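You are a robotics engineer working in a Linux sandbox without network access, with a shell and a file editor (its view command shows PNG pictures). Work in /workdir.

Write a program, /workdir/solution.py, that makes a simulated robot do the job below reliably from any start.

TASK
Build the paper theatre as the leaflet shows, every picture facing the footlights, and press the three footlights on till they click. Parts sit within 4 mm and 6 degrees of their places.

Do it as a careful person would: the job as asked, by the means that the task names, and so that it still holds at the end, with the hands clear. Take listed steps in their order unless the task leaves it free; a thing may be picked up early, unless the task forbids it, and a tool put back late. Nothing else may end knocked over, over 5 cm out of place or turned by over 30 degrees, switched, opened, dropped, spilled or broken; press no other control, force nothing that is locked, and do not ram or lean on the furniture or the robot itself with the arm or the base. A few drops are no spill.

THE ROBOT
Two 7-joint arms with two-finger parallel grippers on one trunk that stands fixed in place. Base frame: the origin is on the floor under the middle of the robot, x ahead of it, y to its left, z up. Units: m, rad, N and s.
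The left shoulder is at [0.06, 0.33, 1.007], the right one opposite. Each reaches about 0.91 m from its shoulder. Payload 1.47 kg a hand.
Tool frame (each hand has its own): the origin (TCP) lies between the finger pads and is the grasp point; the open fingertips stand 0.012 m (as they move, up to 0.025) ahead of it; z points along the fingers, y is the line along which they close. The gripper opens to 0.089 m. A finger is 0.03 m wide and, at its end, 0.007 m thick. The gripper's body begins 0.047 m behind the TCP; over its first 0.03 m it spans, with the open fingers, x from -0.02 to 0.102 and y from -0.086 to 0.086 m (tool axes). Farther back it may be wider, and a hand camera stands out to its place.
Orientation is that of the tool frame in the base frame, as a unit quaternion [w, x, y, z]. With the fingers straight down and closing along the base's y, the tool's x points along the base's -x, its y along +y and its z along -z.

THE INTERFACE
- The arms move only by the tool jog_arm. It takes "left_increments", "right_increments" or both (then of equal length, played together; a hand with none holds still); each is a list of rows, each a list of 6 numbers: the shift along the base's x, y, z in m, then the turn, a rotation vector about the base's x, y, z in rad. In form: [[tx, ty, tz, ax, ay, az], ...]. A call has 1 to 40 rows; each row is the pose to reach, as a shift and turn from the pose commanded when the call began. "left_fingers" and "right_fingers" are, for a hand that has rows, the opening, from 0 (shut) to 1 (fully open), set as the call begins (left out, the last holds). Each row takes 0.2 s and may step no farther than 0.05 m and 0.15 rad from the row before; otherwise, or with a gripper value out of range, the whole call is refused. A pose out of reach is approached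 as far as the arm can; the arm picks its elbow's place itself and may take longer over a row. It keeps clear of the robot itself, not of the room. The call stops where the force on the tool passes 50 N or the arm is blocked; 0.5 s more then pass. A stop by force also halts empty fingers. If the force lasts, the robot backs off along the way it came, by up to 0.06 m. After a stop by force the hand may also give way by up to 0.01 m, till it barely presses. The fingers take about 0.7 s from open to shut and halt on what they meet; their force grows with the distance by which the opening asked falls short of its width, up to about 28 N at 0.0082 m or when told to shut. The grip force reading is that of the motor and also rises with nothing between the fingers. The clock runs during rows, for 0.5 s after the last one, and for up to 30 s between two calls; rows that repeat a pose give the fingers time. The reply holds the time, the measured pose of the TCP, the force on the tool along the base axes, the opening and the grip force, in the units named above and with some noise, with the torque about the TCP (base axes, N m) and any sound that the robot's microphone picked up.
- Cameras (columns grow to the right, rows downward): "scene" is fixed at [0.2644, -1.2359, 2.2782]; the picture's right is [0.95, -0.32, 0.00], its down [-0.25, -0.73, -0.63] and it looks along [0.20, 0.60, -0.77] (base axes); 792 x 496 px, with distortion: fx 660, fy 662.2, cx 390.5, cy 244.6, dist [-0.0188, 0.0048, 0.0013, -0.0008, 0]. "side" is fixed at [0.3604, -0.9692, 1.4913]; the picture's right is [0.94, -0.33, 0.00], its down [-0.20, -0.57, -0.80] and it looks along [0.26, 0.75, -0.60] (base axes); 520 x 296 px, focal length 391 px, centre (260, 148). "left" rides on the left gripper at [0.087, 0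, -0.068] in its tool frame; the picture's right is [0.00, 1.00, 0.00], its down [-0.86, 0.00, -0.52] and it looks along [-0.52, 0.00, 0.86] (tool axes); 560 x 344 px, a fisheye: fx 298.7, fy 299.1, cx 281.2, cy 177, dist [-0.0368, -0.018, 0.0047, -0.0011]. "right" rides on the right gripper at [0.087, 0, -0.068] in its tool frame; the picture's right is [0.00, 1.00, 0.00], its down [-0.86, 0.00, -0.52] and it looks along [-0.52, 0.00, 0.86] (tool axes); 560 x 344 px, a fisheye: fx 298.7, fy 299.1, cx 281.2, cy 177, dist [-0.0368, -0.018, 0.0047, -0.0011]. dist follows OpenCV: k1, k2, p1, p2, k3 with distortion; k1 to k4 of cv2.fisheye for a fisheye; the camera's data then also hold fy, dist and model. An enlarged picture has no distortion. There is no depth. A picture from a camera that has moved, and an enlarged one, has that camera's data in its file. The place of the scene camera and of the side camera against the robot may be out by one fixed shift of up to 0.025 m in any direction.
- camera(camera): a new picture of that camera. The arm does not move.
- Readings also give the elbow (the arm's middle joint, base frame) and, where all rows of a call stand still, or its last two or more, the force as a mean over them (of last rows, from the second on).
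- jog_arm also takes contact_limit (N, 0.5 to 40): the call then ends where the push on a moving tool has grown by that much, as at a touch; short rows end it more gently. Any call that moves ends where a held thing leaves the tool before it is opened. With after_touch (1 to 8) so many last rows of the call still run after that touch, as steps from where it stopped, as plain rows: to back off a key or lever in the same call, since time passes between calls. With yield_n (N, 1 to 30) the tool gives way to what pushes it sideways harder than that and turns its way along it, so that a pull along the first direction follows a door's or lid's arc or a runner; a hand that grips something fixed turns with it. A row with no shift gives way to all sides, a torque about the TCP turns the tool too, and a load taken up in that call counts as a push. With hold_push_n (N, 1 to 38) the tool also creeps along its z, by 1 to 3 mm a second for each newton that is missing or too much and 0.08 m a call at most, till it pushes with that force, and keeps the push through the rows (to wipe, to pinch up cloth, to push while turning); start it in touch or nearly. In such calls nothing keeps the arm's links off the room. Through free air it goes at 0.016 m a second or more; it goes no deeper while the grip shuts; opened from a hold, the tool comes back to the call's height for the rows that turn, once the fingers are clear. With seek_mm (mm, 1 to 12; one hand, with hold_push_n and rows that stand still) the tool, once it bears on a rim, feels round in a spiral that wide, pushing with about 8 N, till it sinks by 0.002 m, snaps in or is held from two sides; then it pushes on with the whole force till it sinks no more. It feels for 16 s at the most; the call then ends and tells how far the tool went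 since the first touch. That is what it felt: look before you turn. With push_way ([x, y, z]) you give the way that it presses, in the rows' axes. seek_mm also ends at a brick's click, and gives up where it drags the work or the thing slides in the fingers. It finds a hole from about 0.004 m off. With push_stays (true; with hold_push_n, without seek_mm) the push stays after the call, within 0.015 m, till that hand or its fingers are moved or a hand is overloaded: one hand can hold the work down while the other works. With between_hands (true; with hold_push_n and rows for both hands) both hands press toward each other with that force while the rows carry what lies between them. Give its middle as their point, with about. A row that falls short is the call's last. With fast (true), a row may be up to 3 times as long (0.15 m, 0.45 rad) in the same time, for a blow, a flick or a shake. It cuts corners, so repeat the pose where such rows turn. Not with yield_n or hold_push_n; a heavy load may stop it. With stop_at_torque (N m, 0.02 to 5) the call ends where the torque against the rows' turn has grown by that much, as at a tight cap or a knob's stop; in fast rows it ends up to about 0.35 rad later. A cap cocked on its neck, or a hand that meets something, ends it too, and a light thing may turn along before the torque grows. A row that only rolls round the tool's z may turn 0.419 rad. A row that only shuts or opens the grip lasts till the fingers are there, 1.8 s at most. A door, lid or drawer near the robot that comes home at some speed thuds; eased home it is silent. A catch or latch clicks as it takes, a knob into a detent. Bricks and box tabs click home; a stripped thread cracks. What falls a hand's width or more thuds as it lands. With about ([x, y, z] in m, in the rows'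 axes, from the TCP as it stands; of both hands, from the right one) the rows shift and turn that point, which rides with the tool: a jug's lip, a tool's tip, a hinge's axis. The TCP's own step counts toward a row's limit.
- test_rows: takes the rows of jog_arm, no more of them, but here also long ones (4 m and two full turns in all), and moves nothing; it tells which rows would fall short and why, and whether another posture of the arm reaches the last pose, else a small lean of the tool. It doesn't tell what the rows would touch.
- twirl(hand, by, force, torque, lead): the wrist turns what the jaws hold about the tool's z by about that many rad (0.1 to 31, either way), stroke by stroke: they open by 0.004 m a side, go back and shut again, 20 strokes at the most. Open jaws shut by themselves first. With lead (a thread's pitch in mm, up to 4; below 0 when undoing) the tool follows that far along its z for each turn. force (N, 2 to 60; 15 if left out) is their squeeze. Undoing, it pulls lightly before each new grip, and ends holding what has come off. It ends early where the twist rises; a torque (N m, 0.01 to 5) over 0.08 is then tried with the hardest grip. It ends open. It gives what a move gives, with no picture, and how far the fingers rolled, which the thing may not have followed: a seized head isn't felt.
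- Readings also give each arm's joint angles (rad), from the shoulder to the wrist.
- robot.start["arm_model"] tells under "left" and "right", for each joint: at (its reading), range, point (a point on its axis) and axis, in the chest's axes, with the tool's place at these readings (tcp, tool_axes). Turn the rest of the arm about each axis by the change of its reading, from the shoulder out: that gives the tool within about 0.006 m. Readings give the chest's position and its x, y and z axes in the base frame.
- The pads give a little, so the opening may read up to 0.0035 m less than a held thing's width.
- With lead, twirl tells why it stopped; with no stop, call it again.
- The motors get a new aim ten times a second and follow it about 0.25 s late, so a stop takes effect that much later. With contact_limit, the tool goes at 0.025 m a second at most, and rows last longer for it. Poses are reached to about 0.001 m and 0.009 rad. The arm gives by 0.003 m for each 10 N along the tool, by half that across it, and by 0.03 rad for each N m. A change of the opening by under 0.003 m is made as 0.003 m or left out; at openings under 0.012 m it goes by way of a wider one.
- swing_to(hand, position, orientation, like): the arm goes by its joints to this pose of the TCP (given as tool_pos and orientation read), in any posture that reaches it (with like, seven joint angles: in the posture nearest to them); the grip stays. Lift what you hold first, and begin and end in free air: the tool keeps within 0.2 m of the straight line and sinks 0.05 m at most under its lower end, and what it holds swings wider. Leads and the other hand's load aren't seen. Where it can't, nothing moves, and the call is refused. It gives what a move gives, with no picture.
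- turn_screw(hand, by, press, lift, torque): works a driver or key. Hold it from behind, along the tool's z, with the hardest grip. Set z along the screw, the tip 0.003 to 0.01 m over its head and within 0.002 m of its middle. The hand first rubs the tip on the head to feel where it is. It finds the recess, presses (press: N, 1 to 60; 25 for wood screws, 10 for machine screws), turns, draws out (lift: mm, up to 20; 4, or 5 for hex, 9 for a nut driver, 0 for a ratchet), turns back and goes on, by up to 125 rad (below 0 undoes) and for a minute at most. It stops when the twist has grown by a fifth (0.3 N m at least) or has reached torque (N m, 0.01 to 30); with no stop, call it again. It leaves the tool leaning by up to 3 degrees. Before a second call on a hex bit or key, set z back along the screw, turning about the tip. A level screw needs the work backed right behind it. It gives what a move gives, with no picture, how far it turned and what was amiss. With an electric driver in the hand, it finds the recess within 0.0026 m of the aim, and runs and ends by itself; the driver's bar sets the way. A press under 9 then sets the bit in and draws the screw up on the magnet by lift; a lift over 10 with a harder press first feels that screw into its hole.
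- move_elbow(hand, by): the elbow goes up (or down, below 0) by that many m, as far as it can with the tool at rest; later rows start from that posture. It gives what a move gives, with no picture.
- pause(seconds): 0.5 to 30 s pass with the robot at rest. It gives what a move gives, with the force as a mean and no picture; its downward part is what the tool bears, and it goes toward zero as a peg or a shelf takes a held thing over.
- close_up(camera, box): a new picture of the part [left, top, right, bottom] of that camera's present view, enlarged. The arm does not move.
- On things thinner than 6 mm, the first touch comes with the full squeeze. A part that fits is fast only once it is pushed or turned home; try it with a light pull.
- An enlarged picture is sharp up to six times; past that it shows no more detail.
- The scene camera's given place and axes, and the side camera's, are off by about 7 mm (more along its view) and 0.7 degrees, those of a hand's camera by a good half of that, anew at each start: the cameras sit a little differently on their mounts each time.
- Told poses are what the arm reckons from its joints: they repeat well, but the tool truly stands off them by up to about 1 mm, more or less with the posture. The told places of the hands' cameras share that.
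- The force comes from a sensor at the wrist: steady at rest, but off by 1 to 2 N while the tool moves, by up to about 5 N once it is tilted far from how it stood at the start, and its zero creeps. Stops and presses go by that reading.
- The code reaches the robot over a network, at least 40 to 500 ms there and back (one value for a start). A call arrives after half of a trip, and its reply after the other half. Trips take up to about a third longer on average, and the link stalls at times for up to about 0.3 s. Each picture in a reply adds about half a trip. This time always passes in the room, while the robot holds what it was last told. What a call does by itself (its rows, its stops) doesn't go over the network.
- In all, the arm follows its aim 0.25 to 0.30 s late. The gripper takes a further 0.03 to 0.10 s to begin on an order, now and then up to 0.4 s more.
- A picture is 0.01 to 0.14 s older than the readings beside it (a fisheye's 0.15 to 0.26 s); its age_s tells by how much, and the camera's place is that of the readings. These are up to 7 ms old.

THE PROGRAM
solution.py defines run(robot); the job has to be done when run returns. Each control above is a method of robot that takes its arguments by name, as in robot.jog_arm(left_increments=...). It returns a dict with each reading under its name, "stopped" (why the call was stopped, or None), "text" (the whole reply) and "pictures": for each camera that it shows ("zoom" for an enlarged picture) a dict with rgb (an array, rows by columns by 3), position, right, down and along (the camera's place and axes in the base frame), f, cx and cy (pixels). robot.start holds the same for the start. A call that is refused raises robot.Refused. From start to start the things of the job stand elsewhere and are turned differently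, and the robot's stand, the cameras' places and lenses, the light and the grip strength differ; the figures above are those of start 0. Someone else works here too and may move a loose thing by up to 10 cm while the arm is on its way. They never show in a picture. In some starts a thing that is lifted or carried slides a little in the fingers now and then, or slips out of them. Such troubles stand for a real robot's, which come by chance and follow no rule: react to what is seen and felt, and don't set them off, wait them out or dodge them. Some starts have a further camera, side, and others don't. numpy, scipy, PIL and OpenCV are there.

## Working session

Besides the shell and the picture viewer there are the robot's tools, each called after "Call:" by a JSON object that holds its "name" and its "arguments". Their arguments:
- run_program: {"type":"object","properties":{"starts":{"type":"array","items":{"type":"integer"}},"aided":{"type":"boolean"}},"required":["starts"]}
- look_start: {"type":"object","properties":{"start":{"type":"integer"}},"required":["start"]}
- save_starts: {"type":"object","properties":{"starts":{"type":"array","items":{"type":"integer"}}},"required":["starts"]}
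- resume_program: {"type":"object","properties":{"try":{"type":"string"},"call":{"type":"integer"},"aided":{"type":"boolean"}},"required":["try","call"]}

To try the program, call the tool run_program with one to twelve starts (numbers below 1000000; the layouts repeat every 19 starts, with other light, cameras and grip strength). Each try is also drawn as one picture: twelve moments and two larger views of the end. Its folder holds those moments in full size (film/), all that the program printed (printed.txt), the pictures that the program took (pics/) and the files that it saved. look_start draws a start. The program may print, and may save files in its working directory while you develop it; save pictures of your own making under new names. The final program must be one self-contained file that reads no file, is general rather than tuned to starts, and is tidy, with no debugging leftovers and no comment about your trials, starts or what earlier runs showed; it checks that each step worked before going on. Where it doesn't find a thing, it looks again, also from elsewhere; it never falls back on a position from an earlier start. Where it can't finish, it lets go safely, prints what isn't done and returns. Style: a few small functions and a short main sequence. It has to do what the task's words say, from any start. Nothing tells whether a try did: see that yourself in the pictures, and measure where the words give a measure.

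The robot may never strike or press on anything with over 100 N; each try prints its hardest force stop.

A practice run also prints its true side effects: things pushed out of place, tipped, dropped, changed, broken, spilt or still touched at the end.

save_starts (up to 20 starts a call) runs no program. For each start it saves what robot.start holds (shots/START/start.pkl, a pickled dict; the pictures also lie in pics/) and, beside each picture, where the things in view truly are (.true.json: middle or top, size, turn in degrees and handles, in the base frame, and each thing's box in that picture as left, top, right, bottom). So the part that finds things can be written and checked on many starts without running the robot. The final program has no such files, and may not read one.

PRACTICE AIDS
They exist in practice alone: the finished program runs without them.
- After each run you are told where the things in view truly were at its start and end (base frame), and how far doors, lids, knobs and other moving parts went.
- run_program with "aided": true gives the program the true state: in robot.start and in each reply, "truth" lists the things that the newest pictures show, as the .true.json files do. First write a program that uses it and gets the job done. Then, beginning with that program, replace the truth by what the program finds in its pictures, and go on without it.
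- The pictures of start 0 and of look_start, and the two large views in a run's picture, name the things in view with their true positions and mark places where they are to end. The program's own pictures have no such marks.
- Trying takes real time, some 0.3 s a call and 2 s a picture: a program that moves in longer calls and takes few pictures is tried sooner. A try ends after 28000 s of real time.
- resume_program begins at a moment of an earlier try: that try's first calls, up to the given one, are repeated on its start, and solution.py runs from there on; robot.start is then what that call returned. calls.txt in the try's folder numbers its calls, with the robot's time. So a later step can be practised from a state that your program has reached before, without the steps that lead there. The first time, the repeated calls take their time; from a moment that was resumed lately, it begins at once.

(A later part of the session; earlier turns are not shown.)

```bash
cd /workdir && ls && cat mk.sh && cat edrop.py && wc -l src/* solution.py
```

```text
__pycache__
all.txt
both.sh
c1.py
c2.py
c3.py
c4.py
cal11.pkl
cases.py
design.py
dev.py
e.py
e28.py
ed.py
edrop.py
epush.py
faces.pkl
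ik.py
lg.sh
lg2.sh
mk.sh
p1.py
p2.py
p3.py
p4.py
p5.py
p6.py
p7.py
pics
q1.py
q2.py
q3.py
q4.py
runs
shapes.py
shots
solution.py
src
src_v1
src_v2
src_v3
src_v4
start0
tab.py
v
x1.py
xlib.py
#!/bin/bash
# mk.sh [job file] : development build; "mk.sh final" leaves out the hooks
cd /workdir
if [ "$1" = final ]; then cat src/[1-8][0-9]_*.py > solution.py
else cat src/[1-8][0-9]_*.py $1 src/90_debug.py > solution.py; fi
python3 -m py_compile solution.py && wc -l solution.py
import random
TRIES=4
_put0=Job.put
def build(job):
    rng=random.Random(int(job.stage.place[0,3]*1000)); k=rng.randrange(5); todo=set()
    def put(job,card):
        if card not in todo: return _put0(job,card)
        todo.remove(card); hand=job.hands[card.hand]
        a=hand.tool@inv(card.grip); b=at_height(job.stage.place@pose(*card.slot),a[2,3])
        p=blend(a,b,rng.uniform(0.05,0.8))@pose(rx=rng.uniform(-4,4),ry=rng.uniform(-10,10))
        if rng.random()<0.6: p=pose(z=-rng.uniform(0,30))@a@pose(rng.uniform(-4,4),rng.choice([-1,1])*rng.uniform(4,8),rx=rng.uniform(-2,2),ry=rng.uniform(-6,6))
        hand.move([p],card.grip); hand.fingers(card.width+12)
        log('NOTE drop',_calls[0],np.round(apply(inv(job.stage.place),p[:3,3]))); checkpoint(job)
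        raise Trouble('dropped')
    Job.put=put
    for i,card in enumerate(job.parts[:16]):
        if card.board is job.stage: continue
        if i%5==k: todo.add(card)
        elif card.name!='beam' and rng.random()<0.12:
            s=min(18,0.7*(card.height-card.tip)); card.spot=card.spot@pose(z=s); log('NOTE slide next',s)
        try: job.install(card)
        except Trouble as t:
            log('NOTE GAVE UP',t); job.hands_up()
            for h in job.hands.values():
                if h.holds(): h.park(); h.fingers(80); card.spot=pose(z=-700)
            if 'pillar' in card.name or card.name=='beam': break
    job.hands_up()
    raise Trouble('end of the drop experiment')
    83 src/10_head.py
   244 src/20_art.py
   127 src/30_see.py
   143 src/35_seek.py
   210 src/40_hand.py
   105 src/45_grips.py
   182 src/50_job.py
   235 src/60_cards.py
   238 src/70_recover.py
    64 src/80_main.py
    83 src/90_debug.py
    60 src/vis0.py
  1742 solution.py
  3516 total
```

```bash
cd /workdir && cat src/10_head.py src/40_hand.py src/45_grips.py
```

```text
"""Build the paper theatre as its leaflet shows.

The hand cameras are calibrated on the stage, the racks are drawn within reach and the stage is
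turned to face the robot. Then the parts go in, in the leaflet's order: one hand carries a part by
its faces while the camera of the other measures how it hangs and checks that it is seated.

Lengths are in mm and angles in degrees. A pose is a 4 x 4 matrix. In the frame of every piece of
the kit x points to the audience's right, y away from the audience and z up.
"""
from contextlib import suppress
from functools import cache, partial
from itertools import islice, product

import cv2
import numpy as np
from numpy.linalg import inv, norm
from scipy.fft import fftshift, irfft2, rfft2
from scipy.optimize import least_squares, linear_sum_assignment
from scipy.spatial import KDTree
from scipy.spatial.transform import Rotation


# ---------------------------------------------------------------------------------------- geometry

def pose(x=0.0, y=0.0, z=0.0, rx=0.0, ry=0.0, rz=0.0):
    matrix = np.eye(4)
    matrix[:3, :3] = Rotation.from_rotvec([rx, ry, rz], degrees=True).as_matrix()
    matrix[:3, 3] = x, y, z
    return matrix


def poses(numbers):
    """Many poses at once, from rows of six numbers."""
    matrices = np.tile(np.eye(4), (len(numbers), 1, 1))
    matrices[:, :3, :3] = Rotation.from_rotvec(numbers[:, 3:], degrees=True).as_matrix()
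    matrices[:, :3, 3] = numbers[:, :3]
    return matrices


def six(matrix):
    """The six numbers from which pose() makes this matrix."""
    return np.r_[matrix[:3, 3], Rotation.from_matrix(matrix[:3, :3]).as_rotvec(degrees=True)]


def apply(matrix, points):
    return np.asarray(points, float) @ matrix[:3, :3].T + matrix[:3, 3]


def unit(vector):
    return np.asarray(vector, float) / norm(vector)


def yaw(matrix):
    return np.degrees(np.arctan2(matrix[1, 0], matrix[0, 0]))


def apart(a, b, point=(0, 0, 0)):
    """How far two poses are from each other: the distance at a point of theirs, and the angle."""
    return norm(apply(a, point) - apply(b, point)), norm(six(inv(a) @ b)[3:])


def blend(a, b, share):
    return a @ pose(*six(inv(a) @ b) * share)


def turned(matrix, pivot, turn):
    """The pose after a turn (a rotation vector in the base frame) about a point."""
    return pose(*pivot, *turn) @ pose(*-np.asarray(pivot)) @ matrix


def turn_between(a, b):
    """The shortest turn that takes one direction into another."""
    return Rotation.align_vectors([b], [a])[0].as_rotvec(degrees=True)


def at_height(matrix, z):
    return pose(z=z - matrix[2, 3]) @ matrix


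def box(x, y, z):
    return np.array([(a, b, c) for a in x for b in y for c in z], float)


# ------------------------------------------------------------------------------------------ moving

REACH = 640  # the most that an arm is stretched, from shoulder to wrist
EASY_POSTURE = np.array([0, -0.6, 0, 2.3, 0, 1.4, -2.3])  # the elbow up, the wrist bent down
NUDGES = [(0, 0), (0, 1.5), (0, -1.5), (2.5, 0), (-2.5, 0), (0, 3.5), (0, -3.5)]


class Trouble(Exception):
    """A step that did not work."""


class Hand:
    def __init__(self, robot, name):
        self.robot, self.name, self.side = robot, name, 1 if name == "left" else -1
        self.arm, self.chest = robot.start["arm_model"][name], robot.start["chest position"]
        self.shoulder = 1000 * np.add(self.chest, self.arm["point"][0])
        self.parking = pose(360, 450 * self.side, 1070, rz=70 * self.side) @ pose(ry=180)
        self.mount = pose()  # the camera's true pose against its told one
        self.grip = None  # the tool's pose in the frame of the part that it holds
        self.read(robot.start)

    def read(self, reply, asked=None):
        """Take in a reply. The pose last asked for, if it was reached, tells better than the
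        measured one what the next rows will count from."""
        w, *xyz = reply[f"{self.name}_orientation"]
        turn = Rotation.from_quat([*xyz, w]).as_rotvec(degrees=True)
        self.tool = pose(*np.multiply(reply[f"{self.name}_tool_pos"], 1000), *turn)
        reached = asked is not None and not reply["stopped"] and max(apart(asked, self.tool)) < 2.5
        self.asked = blend(asked, self.tool, 0.3) if reached else self.tool
        self.gap, self.joints = 1000 * reply[f"{self.name}_grip_width"], reply[f"{self.name}_joint angles"]
        self.reply = reply

    def wrist(self, tool):
        """Where the forearm ends at a pose of the tool."""
        return apply(tool, (*76 * unit(apply(inv(tool), self.shoulder)[:2]), -247))

    def excess(self, tool):
        """By how much a pose of the tool lies out of reach."""
        return norm(self.wrist(tool) - self.shoulder) - REACH

    def within_reach(self, place, grip):
        """The tool's pose for a held thing's place, leaning to the shoulder as far as it has to."""
        tool, pivot = place @ grip, place[:3, 3]
        axis = unit(np.cross(apply(tool, (0, 0, -247)) - pivot, self.shoulder - pivot))
        for _ in range(12):
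            if self.excess(tool) > 0.1:
                tool = turned(tool, pivot, axis * min(self.excess(tool) / 7, 6))
        return tool

    def steps(self, a, b, grip, step):
        start, end = self.within_reach(a, grip), self.within_reach(b, grip)
        distance, angle = apart(start, end)
        if distance <= step and angle <= min(step / 2, 7):
            return [end]
        middle = blend(a, b, 0.5)
        return self.steps(a, middle, grip, step) + self.steps(middle, b, grip, step)

    def rows(self, tools):
        rows = [[*(tool - self.asked)[:3, 3] / 1000, *np.radians(six(tool @ inv(self.asked))[3:])]
                for tool in tools]
        return {f"{self.name}_increments": np.round(rows, 6).tolist()}

    def play(self, tools, gap=None, **options):
        """Run through poses of the tool, one a row; False if the arm was stopped on the way."""
        if gap is not None:
            options[f"{self.name}_fingers"] = gap / 89
        for first in range(0, len(tools), 40):
            some = tools[first:first + 40]
            self.read(self.robot.jog_arm(**self.rows(some), **options), some[-1])
            if self.reply["stopped"]:
                return False
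        return True

    def move(self, places, grip, step=42, **options):
        """Take a frame through the places in straight lines; grip is the tool's pose in it."""
        tools = []
        for a, b in zip([self.tool @ inv(grip), *places], places):
            tools += self.steps(a, b, grip, step)
            tools.append(tools[-1])
        free = self.play(tools, **options)
        if "out of reach" in self.reply["text"] and apart(self.tool, tools[-1])[0] > 4:
            raise Trouble(f"the {self.name} arm did not reach its aim")
        if not free and "contact_limit" not in options:
            raise Trouble(self.reply["stopped"])
        return free

    def rest(self):
        """Let the arm come to rest; tells the upward force on the tool."""
        self.read(self.robot.pause(seconds=0.5), self.asked)
        return self.reply[f"{self.name}_wrist_force"][2]

    def fingers(self, gap):
        self.play([self.asked] * 2, gap)

    def holds(self, force=2):
        return self.gap > 1 and self.reply[f"{self.name}_gripper_force"] > force

    def shut(self, part, place, width):
        """Grip a part that is at this place: its faces hard, its edges too lightly to buckle it."""
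        opening = self.gap
        if part.is_solid(width):
            self.fingers(0)
            caught = -2 < self.gap - width < 1.5
        else:
            for gap in np.arange(width + 5, width - 8, -1.5):
                self.fingers(gap + 5.5)
                self.fingers(gap)
                if caught := self.holds(4) and self.gap > gap + 0.4:
                    break
        if not caught:
            self.fingers(opening)
            raise Trouble(f"the fingers missed the {part.name}")
        if width < 5:  # the pads turn a card to lie flat between them
            across = self.tool[:3, 1] * np.sign(self.tool[:3, 1] @ place[:3, 1])
            place = turned(place, apply(self.tool, (0, 0, FINGERTIP)), turn_between(place[:3, 1], across))
        part.holder, self.grip = self, inv(place) @ self.tool

    def insert(self, seat, grip, depth):
        """Lower a held part into its seat. Where it bears on the rim, try a little to the side."""
        for nudge in NUDGES:
            self.move([seat @ pose(*nudge, depth + 4)], grip, step=10)
            for _ in range(2):
                self.move([seat @ pose(*nudge)], grip, step=4, contact_limit=7)
                height = (inv(seat) @ self.tool @ inv(grip))[2, 3]
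                log('IN', r6(inv(seat) @ self.tool @ inv(grip)))
                if height < 2:
                    return True
            if height < depth - 5:
                return True
        return False

    def settle(self, seat, grip, axes):
        """Bring a held part exactly over its seat, along those of the seat's axes that are 1."""
        for _ in range(5):
            offset = (inv(seat) @ self.tool @ inv(grip))[:3, 3]
            if norm(offset * axes) < 0.45:
                return
            self.move([seat @ pose(*offset - offset * axes)], grip)

    def tool_at(self, joints):
        """The tool's pose at these joint angles."""
        arm, tool = self.arm, pose(*1000 * np.add(self.chest, self.arm["tcp"]))
        tool[:3, :3] = np.transpose(arm["tool_axes"])
        for k in range(6, -1, -1):
            turn = np.multiply(arm["axis"][k], np.degrees(joints[k] - arm["at"][k]))
            tool = turned(tool, 1000 * np.add(self.chest, arm["point"][k]), turn)
        return tool

    def posture(self, tool):
        """The easiest joint angles for a pose of the tool. The wrist may roll, but not bend back."""
        def flaws(joints):
            return np.r_[six(inv(tool) @ self.tool_at(joints)) / (4, 4, 4, 1, 1, 1), 3 * (joints - EASY_POSTURE)[:6]]

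        start = min((np.r_[EASY_POSTURE[:6], roll] for roll in range(-3, 4)), key=lambda each: norm(flaws(each)))
        joints = least_squares(flaws, start, bounds=((-3, -2, -3, 0.1, -3, 0.3, -9), 9), ftol=1e-3).x
        return np.r_[joints[:6], (joints[6] + np.pi) % (2 * np.pi) - np.pi]

    def try_swing(self, tool, joints, halvings):
        """Go to a pose by the joints. A way that is refused is split in two, so many times over."""
        x, y, z, w = Rotation.from_matrix(tool[:3, :3]).as_quat()
        with suppress(self.robot.Refused):
            self.read(self.robot.swing_to(hand=self.name, position=(tool[:3, 3] / 1000).tolist(),
                                          orientation=[w, x, y, z], like=joints.clip(-3, 3).tolist()))
            return not self.reply["stopped"]
        middle = (joints + self.joints) / 2
        halfway = self.tool_at(middle)
        halfway[2, 3] = max(halfway[2, 3], min(tool[2, 3], self.tool[2, 3]))
        return halvings and self.try_swing(halfway, middle, halvings - 1) and self.try_swing(tool, joints, halvings - 1)

    def swing(self, tool):
        """Go to a pose in free air by the joints: at once, or else by way of the parking place.
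        That lies off the table, so a hand that holds a part tries harder to do without it."""
        tool = self.within_reach(tool, pose())
        joints = self.posture(tool)
        if not self.try_swing(tool, joints, 3 if self.holds() else 0):
            self.try_swing(self.parking, self.posture(self.parking), 3)
            if not self.try_swing(tool, joints, 2):
                raise Trouble(f"the {self.name} arm finds no way to its aim")

    def reaches(self, tools):
        rows = self.rows([self.within_reach(tool, pose()) for tool in tools])
        return "fall short" not in self.robot.test_rows(**rows)["text"]

    def park(self):
        self.swing(self.parking)

    def aim(self, point, distance, heading, slant, **options):
        """Point the camera at a point. It looks toward heading, counted outward from straight
        ahead, and by slant off straight down."""
        place = pose(*point, rz=self.side * heading) @ pose(ry=180 - slant) @ pose(rz=90)
        self.move([place], pose(z=-distance) @ inv(CAMERA), **options)

    def look(self, points=None):
        """A new view from this hand's camera, enlarged on the points if any are given."""
        if points is None:
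            picture = self.robot.camera(camera=self.name)["pictures"][self.name]
        else:
            wide = self.robot.start["pictures"][self.name]
            pixels = View(wide, self.tool @ CAMERA @ self.mount).pixels(points)
            size = np.array(wide["rgb"].shape[1::-1])
            low = np.clip(pixels.min(0) - 12, 0, size - 40)
            high = np.clip(pixels.max(0) + 12, low + 40, size)
            part = [int(value) for value in (*low, *high)]
            picture = self.robot.close_up(camera=self.name, box=part)["pictures"]["zoom"]
        told = self.tool @ CAMERA
        axes = np.c_[picture["right"], picture["down"], picture["along"]]
        told[:3, :3] = Rotation.from_matrix(axes).as_matrix()
        return View(picture, told @ self.mount)


# ------------------------------------------------------------------- gripping a part that lies anyhow

ROOM = 12  # by how much the fingers open wider than what they are to take


def fingertip(gap):
    return np.sqrt(55 ** 2 - (gap / 2 - 8) ** 2) - 29.8


def overlap(tool, gap, points, margin=2):
    """How deep each point lies in the hand or in the way that it came by; below 0 if clear."""
    half, tip = gap / 2, fingertip(gap)
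    low, high, wide, front = np.transpose([[
        (-15, 15, half + 7, tip), (-9, 9, half + 14, tip - 6), (-13, 13, half + 25, tip - 24),
        (-9, 9, half + 50, -32), (-24, 24, 52, -45), (0, 106, 17, -56), (-63, 42, 50, -80)]])
    x, y, z = apply(inv(tool), points).T
    inside = (low - margin < x) & (x < high + margin) & (np.abs(y) < wide + margin)
    return np.where(inside, front, -np.inf).max(0) - z


def hand_points(tool, gap):
    points = np.mgrid[-65:110:5, -95:96:5, -125:26:5].reshape(3, -1).T
    between = (np.abs(points[:, 1]) < gap / 2 - 2) & (points[:, 2] > -30)
    return apply(tool, points[(overlap(pose(), gap, points) > -2) & ~between])


def grip_on(part, turn, lane, depth):
    """The fingers so turned, so far to the side and so deep over a part: how poor a hold that is,
    the tool's pose and the width held. None if the part would not stay in them."""
    points = apply(inv(turn), part.points - part.middle)
    x, y, z = points.T
    end = z[np.abs(x - lane) < 15].min() + depth
    held = (np.abs(x - lane) < 15) & (z < end)
    low, width = y[held].min(), np.ptp(y[held])
    touched = [points[held & (np.abs(y - level) < 1)][:, ::2] for level in (low, low + width)]
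    a, b = (spots[norm(spots, axis=1).argmin()] for spots in touched)
    if abs(turn[1, 1]) > 0.5:
        firm = np.ptp(x[held & (z < end - 3)]) > 12
        flaw = 0.3 * norm(a) - 2 * depth
    else:  # edges are held best where they are long and parallel
        along = x * turn[1, 2] - z * turn[1, 0]
        first, length = along[held].min(), np.ptp(along[held])
        beside = [y[(first + k <= along) & (along <= first + length + k)] for k in (-4, 4)]
        taper = np.ptp([width, *[np.ptp(each) if len(each) else 0 for each in beside]])
        firm = 15 < width < 72 and taper < 9 and norm(a - b) < width / 3
        flaw = 40 + width / 5 + 4 * taper + 300 / (length + 2) - 2 * depth
        flaw += sum(norm(spot) + 0.4 * abs(spot[0] - lane) for spot in (a, b))
    if firm:
        return flaw, pose(*part.middle) @ turn @ pose(lane, low + width / 2, end - fingertip(width)), width


@cache
def face_grips(part):
    grips = []
    for spin, flip in product(range(0, 360, 15), (0, 180)):
        turn = pose(ry=spin) @ pose(rz=flip)
        x = apply(inv(turn), part.points - part.middle)[:, 0]
        lanes = np.arange(x.min() + 4, x.max() - 3, 6)
        grips += [grip_on(part, turn, lane, depth) for lane, depth in product(lanes, (8, 12, 17))]
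    return [grip for grip in grips if grip]


@cache
def edge_grips(part):
    turns = [pose(ry=spin) @ pose(rz=90) @ pose(ry=pitch)
             for spin, pitch in product(range(0, 360, 15), np.arange(0, 360, 11.25))]
    grips = [grip_on(part, *way) for way in product(turns, (-14, -7, 0, 7, 14), (2.4, 6, 12))]
    return [grip for grip in grips if grip]


def all_grips(part):
    """Every grip on a part: how poor a hold it is, the tool's pose and the width held."""
    if isinstance(part, Card):
        return [(-100, part.grip, part.width), *face_grips(part), *edge_grips(part)]
    return [(abs(turn + 90) / 5 - lean,
             pose(z=part.tip, rz=turn) @ pose(ry=lean) @ pose(lane, 0, -4) @ from_above(part.hand), part.width)
            for turn in range(-135, 46, 15) for lean, lane in ((52, -10.5), (35, -8), (15, -2))]


def free_grips(grips, obstacles):
    """Those grips at which the hand meets no obstacle, the best first, each with its width."""
    for _, grip, width in sorted(grips, key=lambda each: each[0]):
        if overlap(grip, width + ROOM, obstacles).max() < 0:
            yield grip, width


def next_grip(card):
    """How the other hand is to take a held card, and how wide it may open. The card's own hand takes
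    it as nearly as it can by the card's own grip; the other one takes it from opposite, and leaves
    that grip free if it can."""
    giver = card.holder
    taken, way = hand_points(giver.grip, giver.gap), card.grip[:3, 2]
    if giver.name == card.hand:
        grips, way = face_grips(card), -way
        choices = np.vstack([taken, hand_points(card.grip, card.width + ROOM)]), taken
    else:
        grips, choices = [(-100, card.grip, card.width), *face_grips(card)], [taken]
    grips = [(flaw - 60 * grip[:3, 2] @ way, grip, width) for flaw, grip, width in grips]
    for obstacles in choices:
        for grip, width in free_grips(grips, obstacles):
            gaps = width + ROOM + np.arange(0, 25, 4)
            return grip, max(gap for gap in gaps if overlap(grip, gap, taken).max() < 0)
    raise Trouble(f"there is no room for both hands on the {card.name}")
```

```bash
cd /workdir && cat src/50_job.py src/60_cards.py
```

```text
# ----------------------------------------------------------------------------------------- the job

TABLE_MIDDLE = (650, -100, 770)  # where the search for the stage begins
LOOKOUTS = [(25, 30), (90, 10), (50, 45), (140, 20)]  # heading and slant of the views of a search
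SURVEY = [(15, 56), (45, 56), (20, 32), (90, 30), (90, 0), (140, 25)]  # and of those of a lost part
SWEEP = 55  # how far the line between the hands may swing from left-right as they turn the stage
ARM_GIVE = 10  # by how much a hand lags when it drags a board
ARM_RADIUS = 60
TRIES = 6  # how often a part is tried before the job is given up


class Job:
    def __init__(self, robot):
        self.robot = robot
        self.clear = 160  # the height over the stage at which things pass over all that stands
        self.hands = {name: Hand(robot, name) for name in ("right", "left")}
        self.stage, self.racks, self.beam, self.parts = unpack()
        self.stage.place = pose(*TABLE_MIDDLE)

    def cards_of(self, hand):
        return [part for part in self.parts if part.hand == hand.name and type(part) is Card]

    def other(self, hand):
        return self.hands["left" if hand.name == "right" else "right"]

    def high(self, place, extra=0):
        return at_height(place, self.stage.place[2, 3] + self.clear + extra)

    # finding things

    def guesses(self, hand, board, near, turns):
        """Rough places of a board, each seen from elsewhere."""
        for heading, slant in LOOKOUTS:
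            hand.aim(near, 420, heading, slant, gap=89)
            yield match(hand.look(), board.sprite, [pose(*near, rz=turn) for turn in turns], 220)[1]

    def calibrate(self, hand):
        """Find the stage, and by it the true pose of the hand's camera."""
        stage = self.stage
        for guess in self.guesses(hand, stage, stage.place[:3, 3], range(0, 360, 6)):
            sightings = []
            for heading, slant in ((10, 55), (90, 25), (160, 10), (90, -15)):
                hand.aim(guess[:3, 3], 350, heading, slant)
                hand.rest()
                fingers = apply(hand.tool @ FINGER_SIDE, FINGER_EDGES[:, :3] * 1.1)
                view = hand.look(np.vstack([apply(guess, stage.corners * 1.1), fingers]))
                places = [guess @ pose(z=z, rz=turn) for z in range(-24, 25, 8) for turn in (-3, 0, 3)]
                score, place = match(view, stage.sprite, places, 60)
                place = fit(view, stage, place, range(6)) if score > 0.45 else None
                if place is None or sightings and apart(place, sightings[0][1])[0] > 25:
                    break
                sightings.append((view, place))
            else:
                hand.mount, stage.place = solve_mount(sightings)
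                log('MOUNT', hand.name, r6(hand.mount), r6(stage.place))
                return
        raise Trouble("the stage was not found")

    def find(self, hand, board, near, turns=range(-132, -47, 6)):
        for guess in self.guesses(hand, board, near, turns):
            hand.aim(guess[:3, 3], 350, 90, 0)
            view = hand.look(apply(guess, board.corners * 1.2))
            _, place = match(view, board.sprite, [guess @ pose(rz=turn) for turn in range(-8, 9, 2)], 50)
            place = fit(view, board, place)
            if place is not None:
                board.place = place
                return
        raise Trouble(f"the {board.name} was not found")

    def still_there(self, hand, board, limit=6):
        """Refine a board's place from where the hand is. If it has been moved, seek it anew."""
        place = fit(hand.look(apply(board.place, board.edges()[:, :3])), board, board.place)
        if place is None or apart(place, board.place)[0] > limit:
            self.find(hand, board, board.place[:3, 3])
            return False
        board.place = place
        return True

    def sort_cards(self, hand):
        """See which card stands in which slot of the hand's rack."""
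        rack, cards = self.racks[hand.name], self.cards_of(hand)
        hand.aim(apply(rack.place, (0, 0, 30)), 350, 35, 48, gap=89)
        view = hand.look(apply(rack.place, box((-110, 110), (-95, 95), (0, 130))))
        scores = [[match(view, card.sprite, [rack.place @ pose(*slot)], 4, card.sprite.grid()[..., 2] > 4)[0]
                   for slot in rack.slots] for card in cards]
        for i, j in zip(*linear_sum_assignment(scores, maximize=True)):
            cards[i].spot = cards[i].home = pose(*rack.slots[j])
            log(cards[i].name, rack.slots[j], round(scores[i][j], 2), np.round(sorted(scores[i])[-2:], 2))

    # making room

    def drag(self, hand, spot, shift):
        """Press the shut fingers on a spot of a board and draw it along."""
        grip = from_above(hand.name)
        hand.move([self.high(spot), spot @ pose(z=8)], grip, gap=0)
        hand.move([spot @ pose(z=-6)], grip, contact_limit=4)
        touch = hand.tool @ inv(grip)
        end = pose(*shift + ARM_GIVE * unit(shift)) @ touch
        with suppress(Trouble):
            hand.move([touch] * 5 + [end], grip, step=8, hold_push_n=26)
        hand.move([self.high(hand.tool @ inv(grip), 20)], grip)

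    def lane(self):
        """The y of the two racks' inner edges, left and right."""
        return [apply(self.racks[name].place, (125 * side, -50, 0))[1]
                for name, side in (("left", 1), ("right", -1))]

    def draw_racks(self):
        """Draw each rack near enough for its hand, and aside if the stage has no room to turn."""
        left, right = self.lane()
        aside = max(0, norm(self.stage.size) + 10 - (left - right)) / 2
        if abs(yaw(self.stage.place) + 90) < 25:
            aside = 0
        for name, hand in self.hands.items():
            rack = self.racks[name]
            tools = [card.place @ pose(z=card.depth + 2, rx=1) @ card.grip for card in self.cards_of(hand)]
            nearer = np.clip(1.2 * max(map(hand.excess, tools)) + 3, 0, 38)
            if nearer > 3 or aside > 1:
                self.drag(hand, rack.place @ pose(27, -58), (-nearer, aside * hand.side, 0))
                self.find(hand, rack, rack.place[:3, 3])
                hand.park()

    def swivel(self, turn):
        """Turn the stage about its middle, as far as one stroke goes: the two hands push on
        opposite sides, near opposite corners."""
        start, sense = self.stage.place, np.sign(turn)
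        width, depth = self.stage.size / 2
        faces = [pose(rz=90 * k) @ pose(*spot, -7) for k, spot in
                 enumerate([(width, 55 * sense), (depth, 85 * sense)] * 2)]
        offsets = [(start @ face - start)[:2, 3] for face in faces]
        rooms = [(SWEEP + sense * np.degrees(np.arctan2(x, y))) % 360 for x, y in offsets]
        room, k = max((room, k) for k, room in enumerate(rooms) if room < 2 * SWEEP + 5)
        angles = np.linspace(-14, min(abs(turn), room), 36) * sense
        paths = {}
        for name, face in (("left", faces[k]), ("right", faces[k - 2])):
            sides = [start @ pose(rz=angle) @ face for angle in angles]
            paths[self.hands[name]] = [pose(*apply(side, (np.abs(side[:2, 0]) @ (15, 8.5), 0, 0)))
                                       for side in sides]
        grip, rows = from_above("left"), {}
        for hand, path in paths.items():
            hand.move([self.high(path[0]), path[0] @ pose(z=25)], grip, gap=0)
            hand.move([path[0]], grip, contact_limit=5)
            rows |= hand.rows([hand.within_reach(place, grip) for place in path + path[-2:-5:-1]])
        if not any(hand.reply["stopped"] for hand in paths):
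            reply = self.robot.jog_arm(**rows)
            log('SWIVEL', angles[-1], reply['text'].replace('\n', ' | ')[:900])
            for hand in paths:
                hand.read(reply)
        for hand in paths:
            hand.move([self.high(hand.tool, 25)], pose())
            hand.park()

    def face_stage(self):
        """Bring the stage between the racks' front halves, its footlight side to the robot."""
        hand, stage = self.hands["right"], self.stage
        goal = pose(self.front, np.mean(self.lane()), stage.place[2, 3], rz=-90)
        for _ in range(9):
            distance, angle = apart(stage.place, goal)
            if distance > 12:
                shift = (goal - stage.place)[:3, 3]
                self.drag(hand, pose(*stage.place[:3, 3] + 40 * unit(shift), rz=-90), shift)
            elif angle > 3:
                self.swivel(yaw(inv(stage.place) @ goal))
            else:
                return
            self.find(hand, stage, goal[:3, 3], range(0, 360, 6))
            log('STAGE', r6(stage.place), 'goal', r6(goal)[:2])
        raise Trouble("the stage could not be turned to face the robot")

    def set_up(self):
        for hand in self.hands.values():
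            hand.park()
        for name, hand in self.hands.items():
            self.calibrate(hand)
            self.find(hand, self.racks[name], self.stage.place[:3, 3] + (0, 280 * hand.side, -10.5))
            self.sort_cards(hand)
            hand.park()
        self.front = min(rack.place[0, 3] for rack in self.racks.values()) - 84
        self.draw_racks()
        self.face_stage()
        self.hands["right"].park()

    # cards

    def watch(self, hand):
        """Put the hand's camera before the stage, out of the other arm's way."""
        x, y, z = self.stage.place[:3, 3]
        hand.aim((x + 70, y + hand.side * max(120, 0.35 * abs(hand.shoulder[1] - y)), z), 412, 5, 58, gap=0)

    def front_view(self, watcher, top):
        """The watcher's view of the stage up to that height, set right by the stage's edges."""
        stage = self.stage
        view = watcher.look(apply(stage.place, [*stage.corners, (-110, -36, top), (110, -36, top)]))
        seen = fit(view, stage, stage.place, (0, 1, 2, 5))
        if seen is None or max(apart(seen, stage.place, corner)[0] for corner in stage.corners) > 10:
            raise Trouble("the stage is not where it was")
        view.camera = stage.place @ inv(seen) @ view.camera
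        return view

    def see_portal(self, hand):
        """How far the beam lies off its place on the stage, seen from above."""
        top = pose(0, -36, 143)
        hand.aim((self.stage.place @ top)[:3, 3], 250, 90, 0, gap=89)
        hand.rest()
        view = hand.look(apply(self.stage.place @ top, self.beam.corners * (1.05, 8, 1)))
        stage = fit(view, self.stage, self.stage.place)
        seen = None if stage is None else fit(view, self.beam, stage @ top)
        if seen is None:
            raise Trouble("the beam is not seen on its pillars")
        log('PORTAL', r6(inv(stage @ top) @ seen))
        self.stage.place = stage
        return inv(stage @ top) @ seen

    def prepare(self, card):
        """The beam lies loose on its rack. Its seat and the crest's sway with the pillars."""
        hand = self.hands[card.hand]
        if card.name == "beam":
            leans = [six(part.spot)[3] for part in self.parts if "pillar" in part.name]
            left, right = (-2.3 * lean * (abs(lean) > 1.2) for lean in leans)
            log('LEAN', leans)
            card.sway = pose(y=(left + right) / 2, rz=np.degrees((right - left) / 188))
            self.find(hand, self.beam, apply(card.place, (0, 0, card.height)))
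            card.board, card.spot = self.beam, pose(z=-card.height)
        if card.name == "crest":
            card.sway = self.see_portal(hand)

    def grasp(self, part):
        hand = self.hands[part.hand]
        hand.fingers(part.width + max(19, part.height / 4))
        hand.move([part.place @ pose(z=part.height - part.tip + 16)], part.grip)
        hand.move([part.place], part.grip, contact_limit=6)
        log('GRIP', part.name, r6(inv(part.place) @ hand.tool @ inv(part.grip)))
        if apart(hand.tool @ inv(part.grip), part.place)[0] > 7:
            raise Trouble(f"the hand did not get down to the {part.name}")
        hand.shut(part, part.place, part.width)

    def pick(self, card):
        hand = self.hands[card.hand]
        self.watch(self.other(hand))
        self.prepare(card)
        for _ in range(3):
            hand.move([self.high(card.place, -card.tip)], card.grip, gap=60)
            if self.still_there(hand, card.board):
                break
        self.grasp(card)
        hand.move([card.place @ pose(z=card.depth + 4)], hand.grip, step=6)
        hand.move([self.high(card.place, card.depth)], card.grip)

    def see_held(self, card):
        """Correct the grip on a card that hangs over the stage by what the watcher sees."""
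        hand, stage, grip = card.holder, self.stage, card.holder.grip
        hand.rest()
        if not hand.holds():
            raise Trouble(f"the {card.name} is no longer in the fingers")
        place = fit(hand.look(apply(stage.place, stage.edges()[:, :3])), stage, stage.place)
        log('OWN', card.name, r6(place))
        if place is not None and apart(place, stage.place)[0] < 5:
            stage.place = place
        place = hand.tool @ inv(grip)
        view = self.front_view(self.other(hand), (inv(stage.place) @ place)[2, 3] + card.height + 12)
        local = apply(inv(grip), card.sprite.grid())
        mask = (np.abs(local[..., 0]) > 22) | (local[..., 2] > FINGERTIP + 6)
        score, seen = locate(view, card.sprite, place, 22 + 1.6 * card.period, 12, mask)
        log('HELD', card.name, round(score, 2), r6(card.grip @ inv(hand.tool) @ seen))
        if score > 0.38:
            hand.grip = inv(seen) @ hand.tool

    def put(self, card):
        hand, stage = self.hands[card.hand], self.stage
        seat = pose(*card.slot) @ card.tilt @ card.sway
        hover = seat @ pose(0, -6, card.depth + 20)
        hand.grip = card.grip
        hand.move([self.high(stage.place @ hover, card.depth)], hand.grip)
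        for last_try in (False, True):
            hand.move([stage.place @ hover], hand.grip)
            self.see_held(card)
            if hand.insert(stage.place @ seat @ pose(z=card.drop), hand.grip, card.depth - card.drop):
                break
            if last_try or not card.well_held():
                raise Trouble(f"the {card.name} does not go in")
        hand.settle(stage.place @ seat @ inv(card.sway), hand.grip, (0, 1, 0))
        self.leave(card)
        if card.name in ("beam", "crest"):
            self.straighten(card)
        self.check_seated(card, self.other(hand))

    def leave(self, card):
        """Let go and draw back. A card that went in steeply pitched is righted by the open fingers."""
        hand, stage, grip = card.holder, self.stage, card.holder.grip
        hand.fingers(card.width + 6)
        card.lay(hand.tool @ inv(grip))
        if card.drop > 9:
            tip = stage.place @ pose(*card.slot) @ pose(4, 3, 61, rx=15)
            hand.move([tip], from_above(hand.name), step=3)
            hand.move([tip @ pose(z=30)], from_above(hand.name))
        place = hand.tool @ inv(grip)
        hand.move([place @ pose(z=card.height - card.tip + 14)], grip, step=12)
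        aside = stage.place @ pose(-170 * hand.side, 0)
        extra = max(0, pose(*card.slot)[2, 3] + card.height + 17 - self.clear) - card.tip
        hand.move([self.high(place @ pose(y=-6), extra), self.high(aside, extra)], grip)

    def straighten(self, card):
        """Where the pillars lean in their slots, draw them upright by the beam or the crest, a
        little farther each time that they sink back. Tells whether they stand upright."""
        hand = self.hands[card.hand]
        for farther in (0, 0.15, 0.3, 0.15):
            sway = self.see_portal(hand)
            seat = self.stage.place @ pose(*card.slot)
            card.lay(seat @ sway)
            if max(apart(card.place, seat, end)[0] for end in self.beam.corners) < 2.7:
                return True
            log('NOTE straighten', r6(sway))
            aim = seat @ pose(y=-farther * sway[1, 3])
            hand.move([card.place @ pose(z=60)], card.grip)
            self.grasp(card)
            hand.move([aim], hand.grip, step=2)
            hand.settle(aim, hand.grip, (0, 1, 0))
            self.leave(card)
        return False

    def check_seated(self, card, watcher):
        stage, seat = self.stage, pose(*card.slot)
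        view = self.front_view(watcher, seat[2, 3] + card.height + 40)
        mask = card.sprite.grid()[..., 2] > 1
        score, seen = locate(view, card.sprite, stage.place @ seat, 16, 8, mask)
        log('SEATED', card.name, round(score, 2), r6(inv(stage.place @ seat) @ seen))
        distance, angle = apart(seen, stage.place @ seat, card.middle)
        if score < 0.38 or distance > 3.5 or angle > 4:
            raise Trouble(f"the {card.name} is not seen in its place")
        if "pillar" in card.name:
            _, seen = match(view, card.sprite, [stage.place @ seat @ pose(rx=k / 4) for k in range(-12, 13)], 3, mask)
        self.seat(card, seen)

    def seat(self, part, place):
        part.board = self.stage
        part.lay(place)
        self.stage.holes.pop(part.slot, None)
        self.clear = max(self.clear, pose(*part.slot)[2, 3] + part.height + 17)

    # footlights

    def see_brass(self, sprite, place, span):
        """The place of a footlight or a pin that stands upright within span of this one, or None."""
        around = box((-span - 12, span + 12), (-span - 12, span + 12), (0, 20))
        score, seen = match(self.hands[Footlight.hand].look(apply(place, around)), sprite, [place], span)
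        log('LIGHT', round(score, 2), r6(inv(place) @ seen)[:3])
        return seen if score > 0.6 else None

    def pick_light(self, light):
        hand = self.hands[light.hand]
        if apart(hand.tool, light.place @ light.grip)[1] > 15:
            self.hands_up()
            hand.move([self.high(light.place)], light.grip)
        hand.move([light.place @ pose(z=45)], light.grip, gap=60)
        place = self.see_brass(light.sprite, light.place, 15)
        if place is None:
            raise Trouble(f"the {light.name} is not where it was")
        light.lay(place)
        self.grasp(light)

    def press(self, light, seat, grip):
        """Push a footlight onto its pin till it clicks; False if it is still loose. The push slants
        to the front, since the arm gives to the back."""
        hand = self.hands[light.hand]
        hand.move([seat @ pose(z=12), seat @ pose(z=7.5)], grip, step=3)
        hand.settle(seat, grip, (1, 1, 0))
        weight = hand.rest()
        log('OVER', r6(inv(seat) @ hand.tool @ inv(grip))[:3])
        for z in (5.5, 2, 2):
            deep = pose(0, -0.28 * (z + 8.5), -8.5)
            hand.move([seat @ place for place in (pose(z=z), deep, deep, pose(z=-1))], grip, step=3)
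            log('PUSHED', r6(inv(seat) @ hand.tool @ inv(grip))[:3], "snap" in hand.reply["text"])
            if "snap" in hand.reply["text"]:
                return True
            hand.move([seat @ pose(z=2)], grip, step=2)
            log('NOTE pull')
            if hand.rest() > weight - 2.2:
                return False
            hand.fingers(light.width + 8)  # it sticks half way: take hold higher up
            hand.move([seat @ pose(z=2)], grip)
            hand.fingers(0)
        print(f"The {light.name} is fast on its pin, but no click was heard.")
        return True

    def leave_light(self, light, place):
        hand = self.hands[light.hand]
        hand.fingers(light.width + 8)
        light.lay(place)
        hand.move([place @ pose(0, -2, 26)], hand.grip, step=10)

    def take_back(self, light, way):
        """Stand a footlight on its rack again, which rights one that has tipped in the fingers."""
        hand, home = self.hands[light.hand], light.board.place @ light.home
        hand.move([*way, home @ pose(z=24), home @ pose(z=8)], hand.grip, step=20)
        hand.move([home], hand.grip, step=3, contact_limit=3)
        self.leave_light(light, home)

    def put_light(self, light):
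        hand, stage = self.hands[light.hand], self.stage
        u, v, _ = (inv(stage.place) @ hand.tool @ inv(hand.grip))[:3, 3]
        spots = (u, v), (min(u, 190), v), (150, -68), light.slot, (light.slot[0], -81.5)
        way = [stage.place @ pose(*spot, 13) for spot in spots]
        hand.move(way, hand.grip, step=20)
        hand.rest()
        if not hand.holds():
            raise Trouble(f"the {light.name} is no longer in the fingers")
        seat = self.see_brass(light.pin, stage.place @ pose(*light.slot), 4)
        seen = self.see_brass(light.sprite, hand.tool @ inv(hand.grip), 7)
        if seat is None or seen is None or not self.press(light, seat, inv(seen) @ hand.tool):
            self.take_back(light, way[3:0:-1])
            raise Trouble(f"the {light.name} did not go on its pin")
        self.leave_light(light, seat)
        seen = self.see_brass(light.sprite, seat, 7)
        if seen is None or apart(seen, seat)[0] > 3:
            raise Trouble(f"the {light.name} is not seen on its pin")
        self.seat(light, seat)
        hand.move([stage.place @ pose(180, -70, 30)], hand.grip)
```

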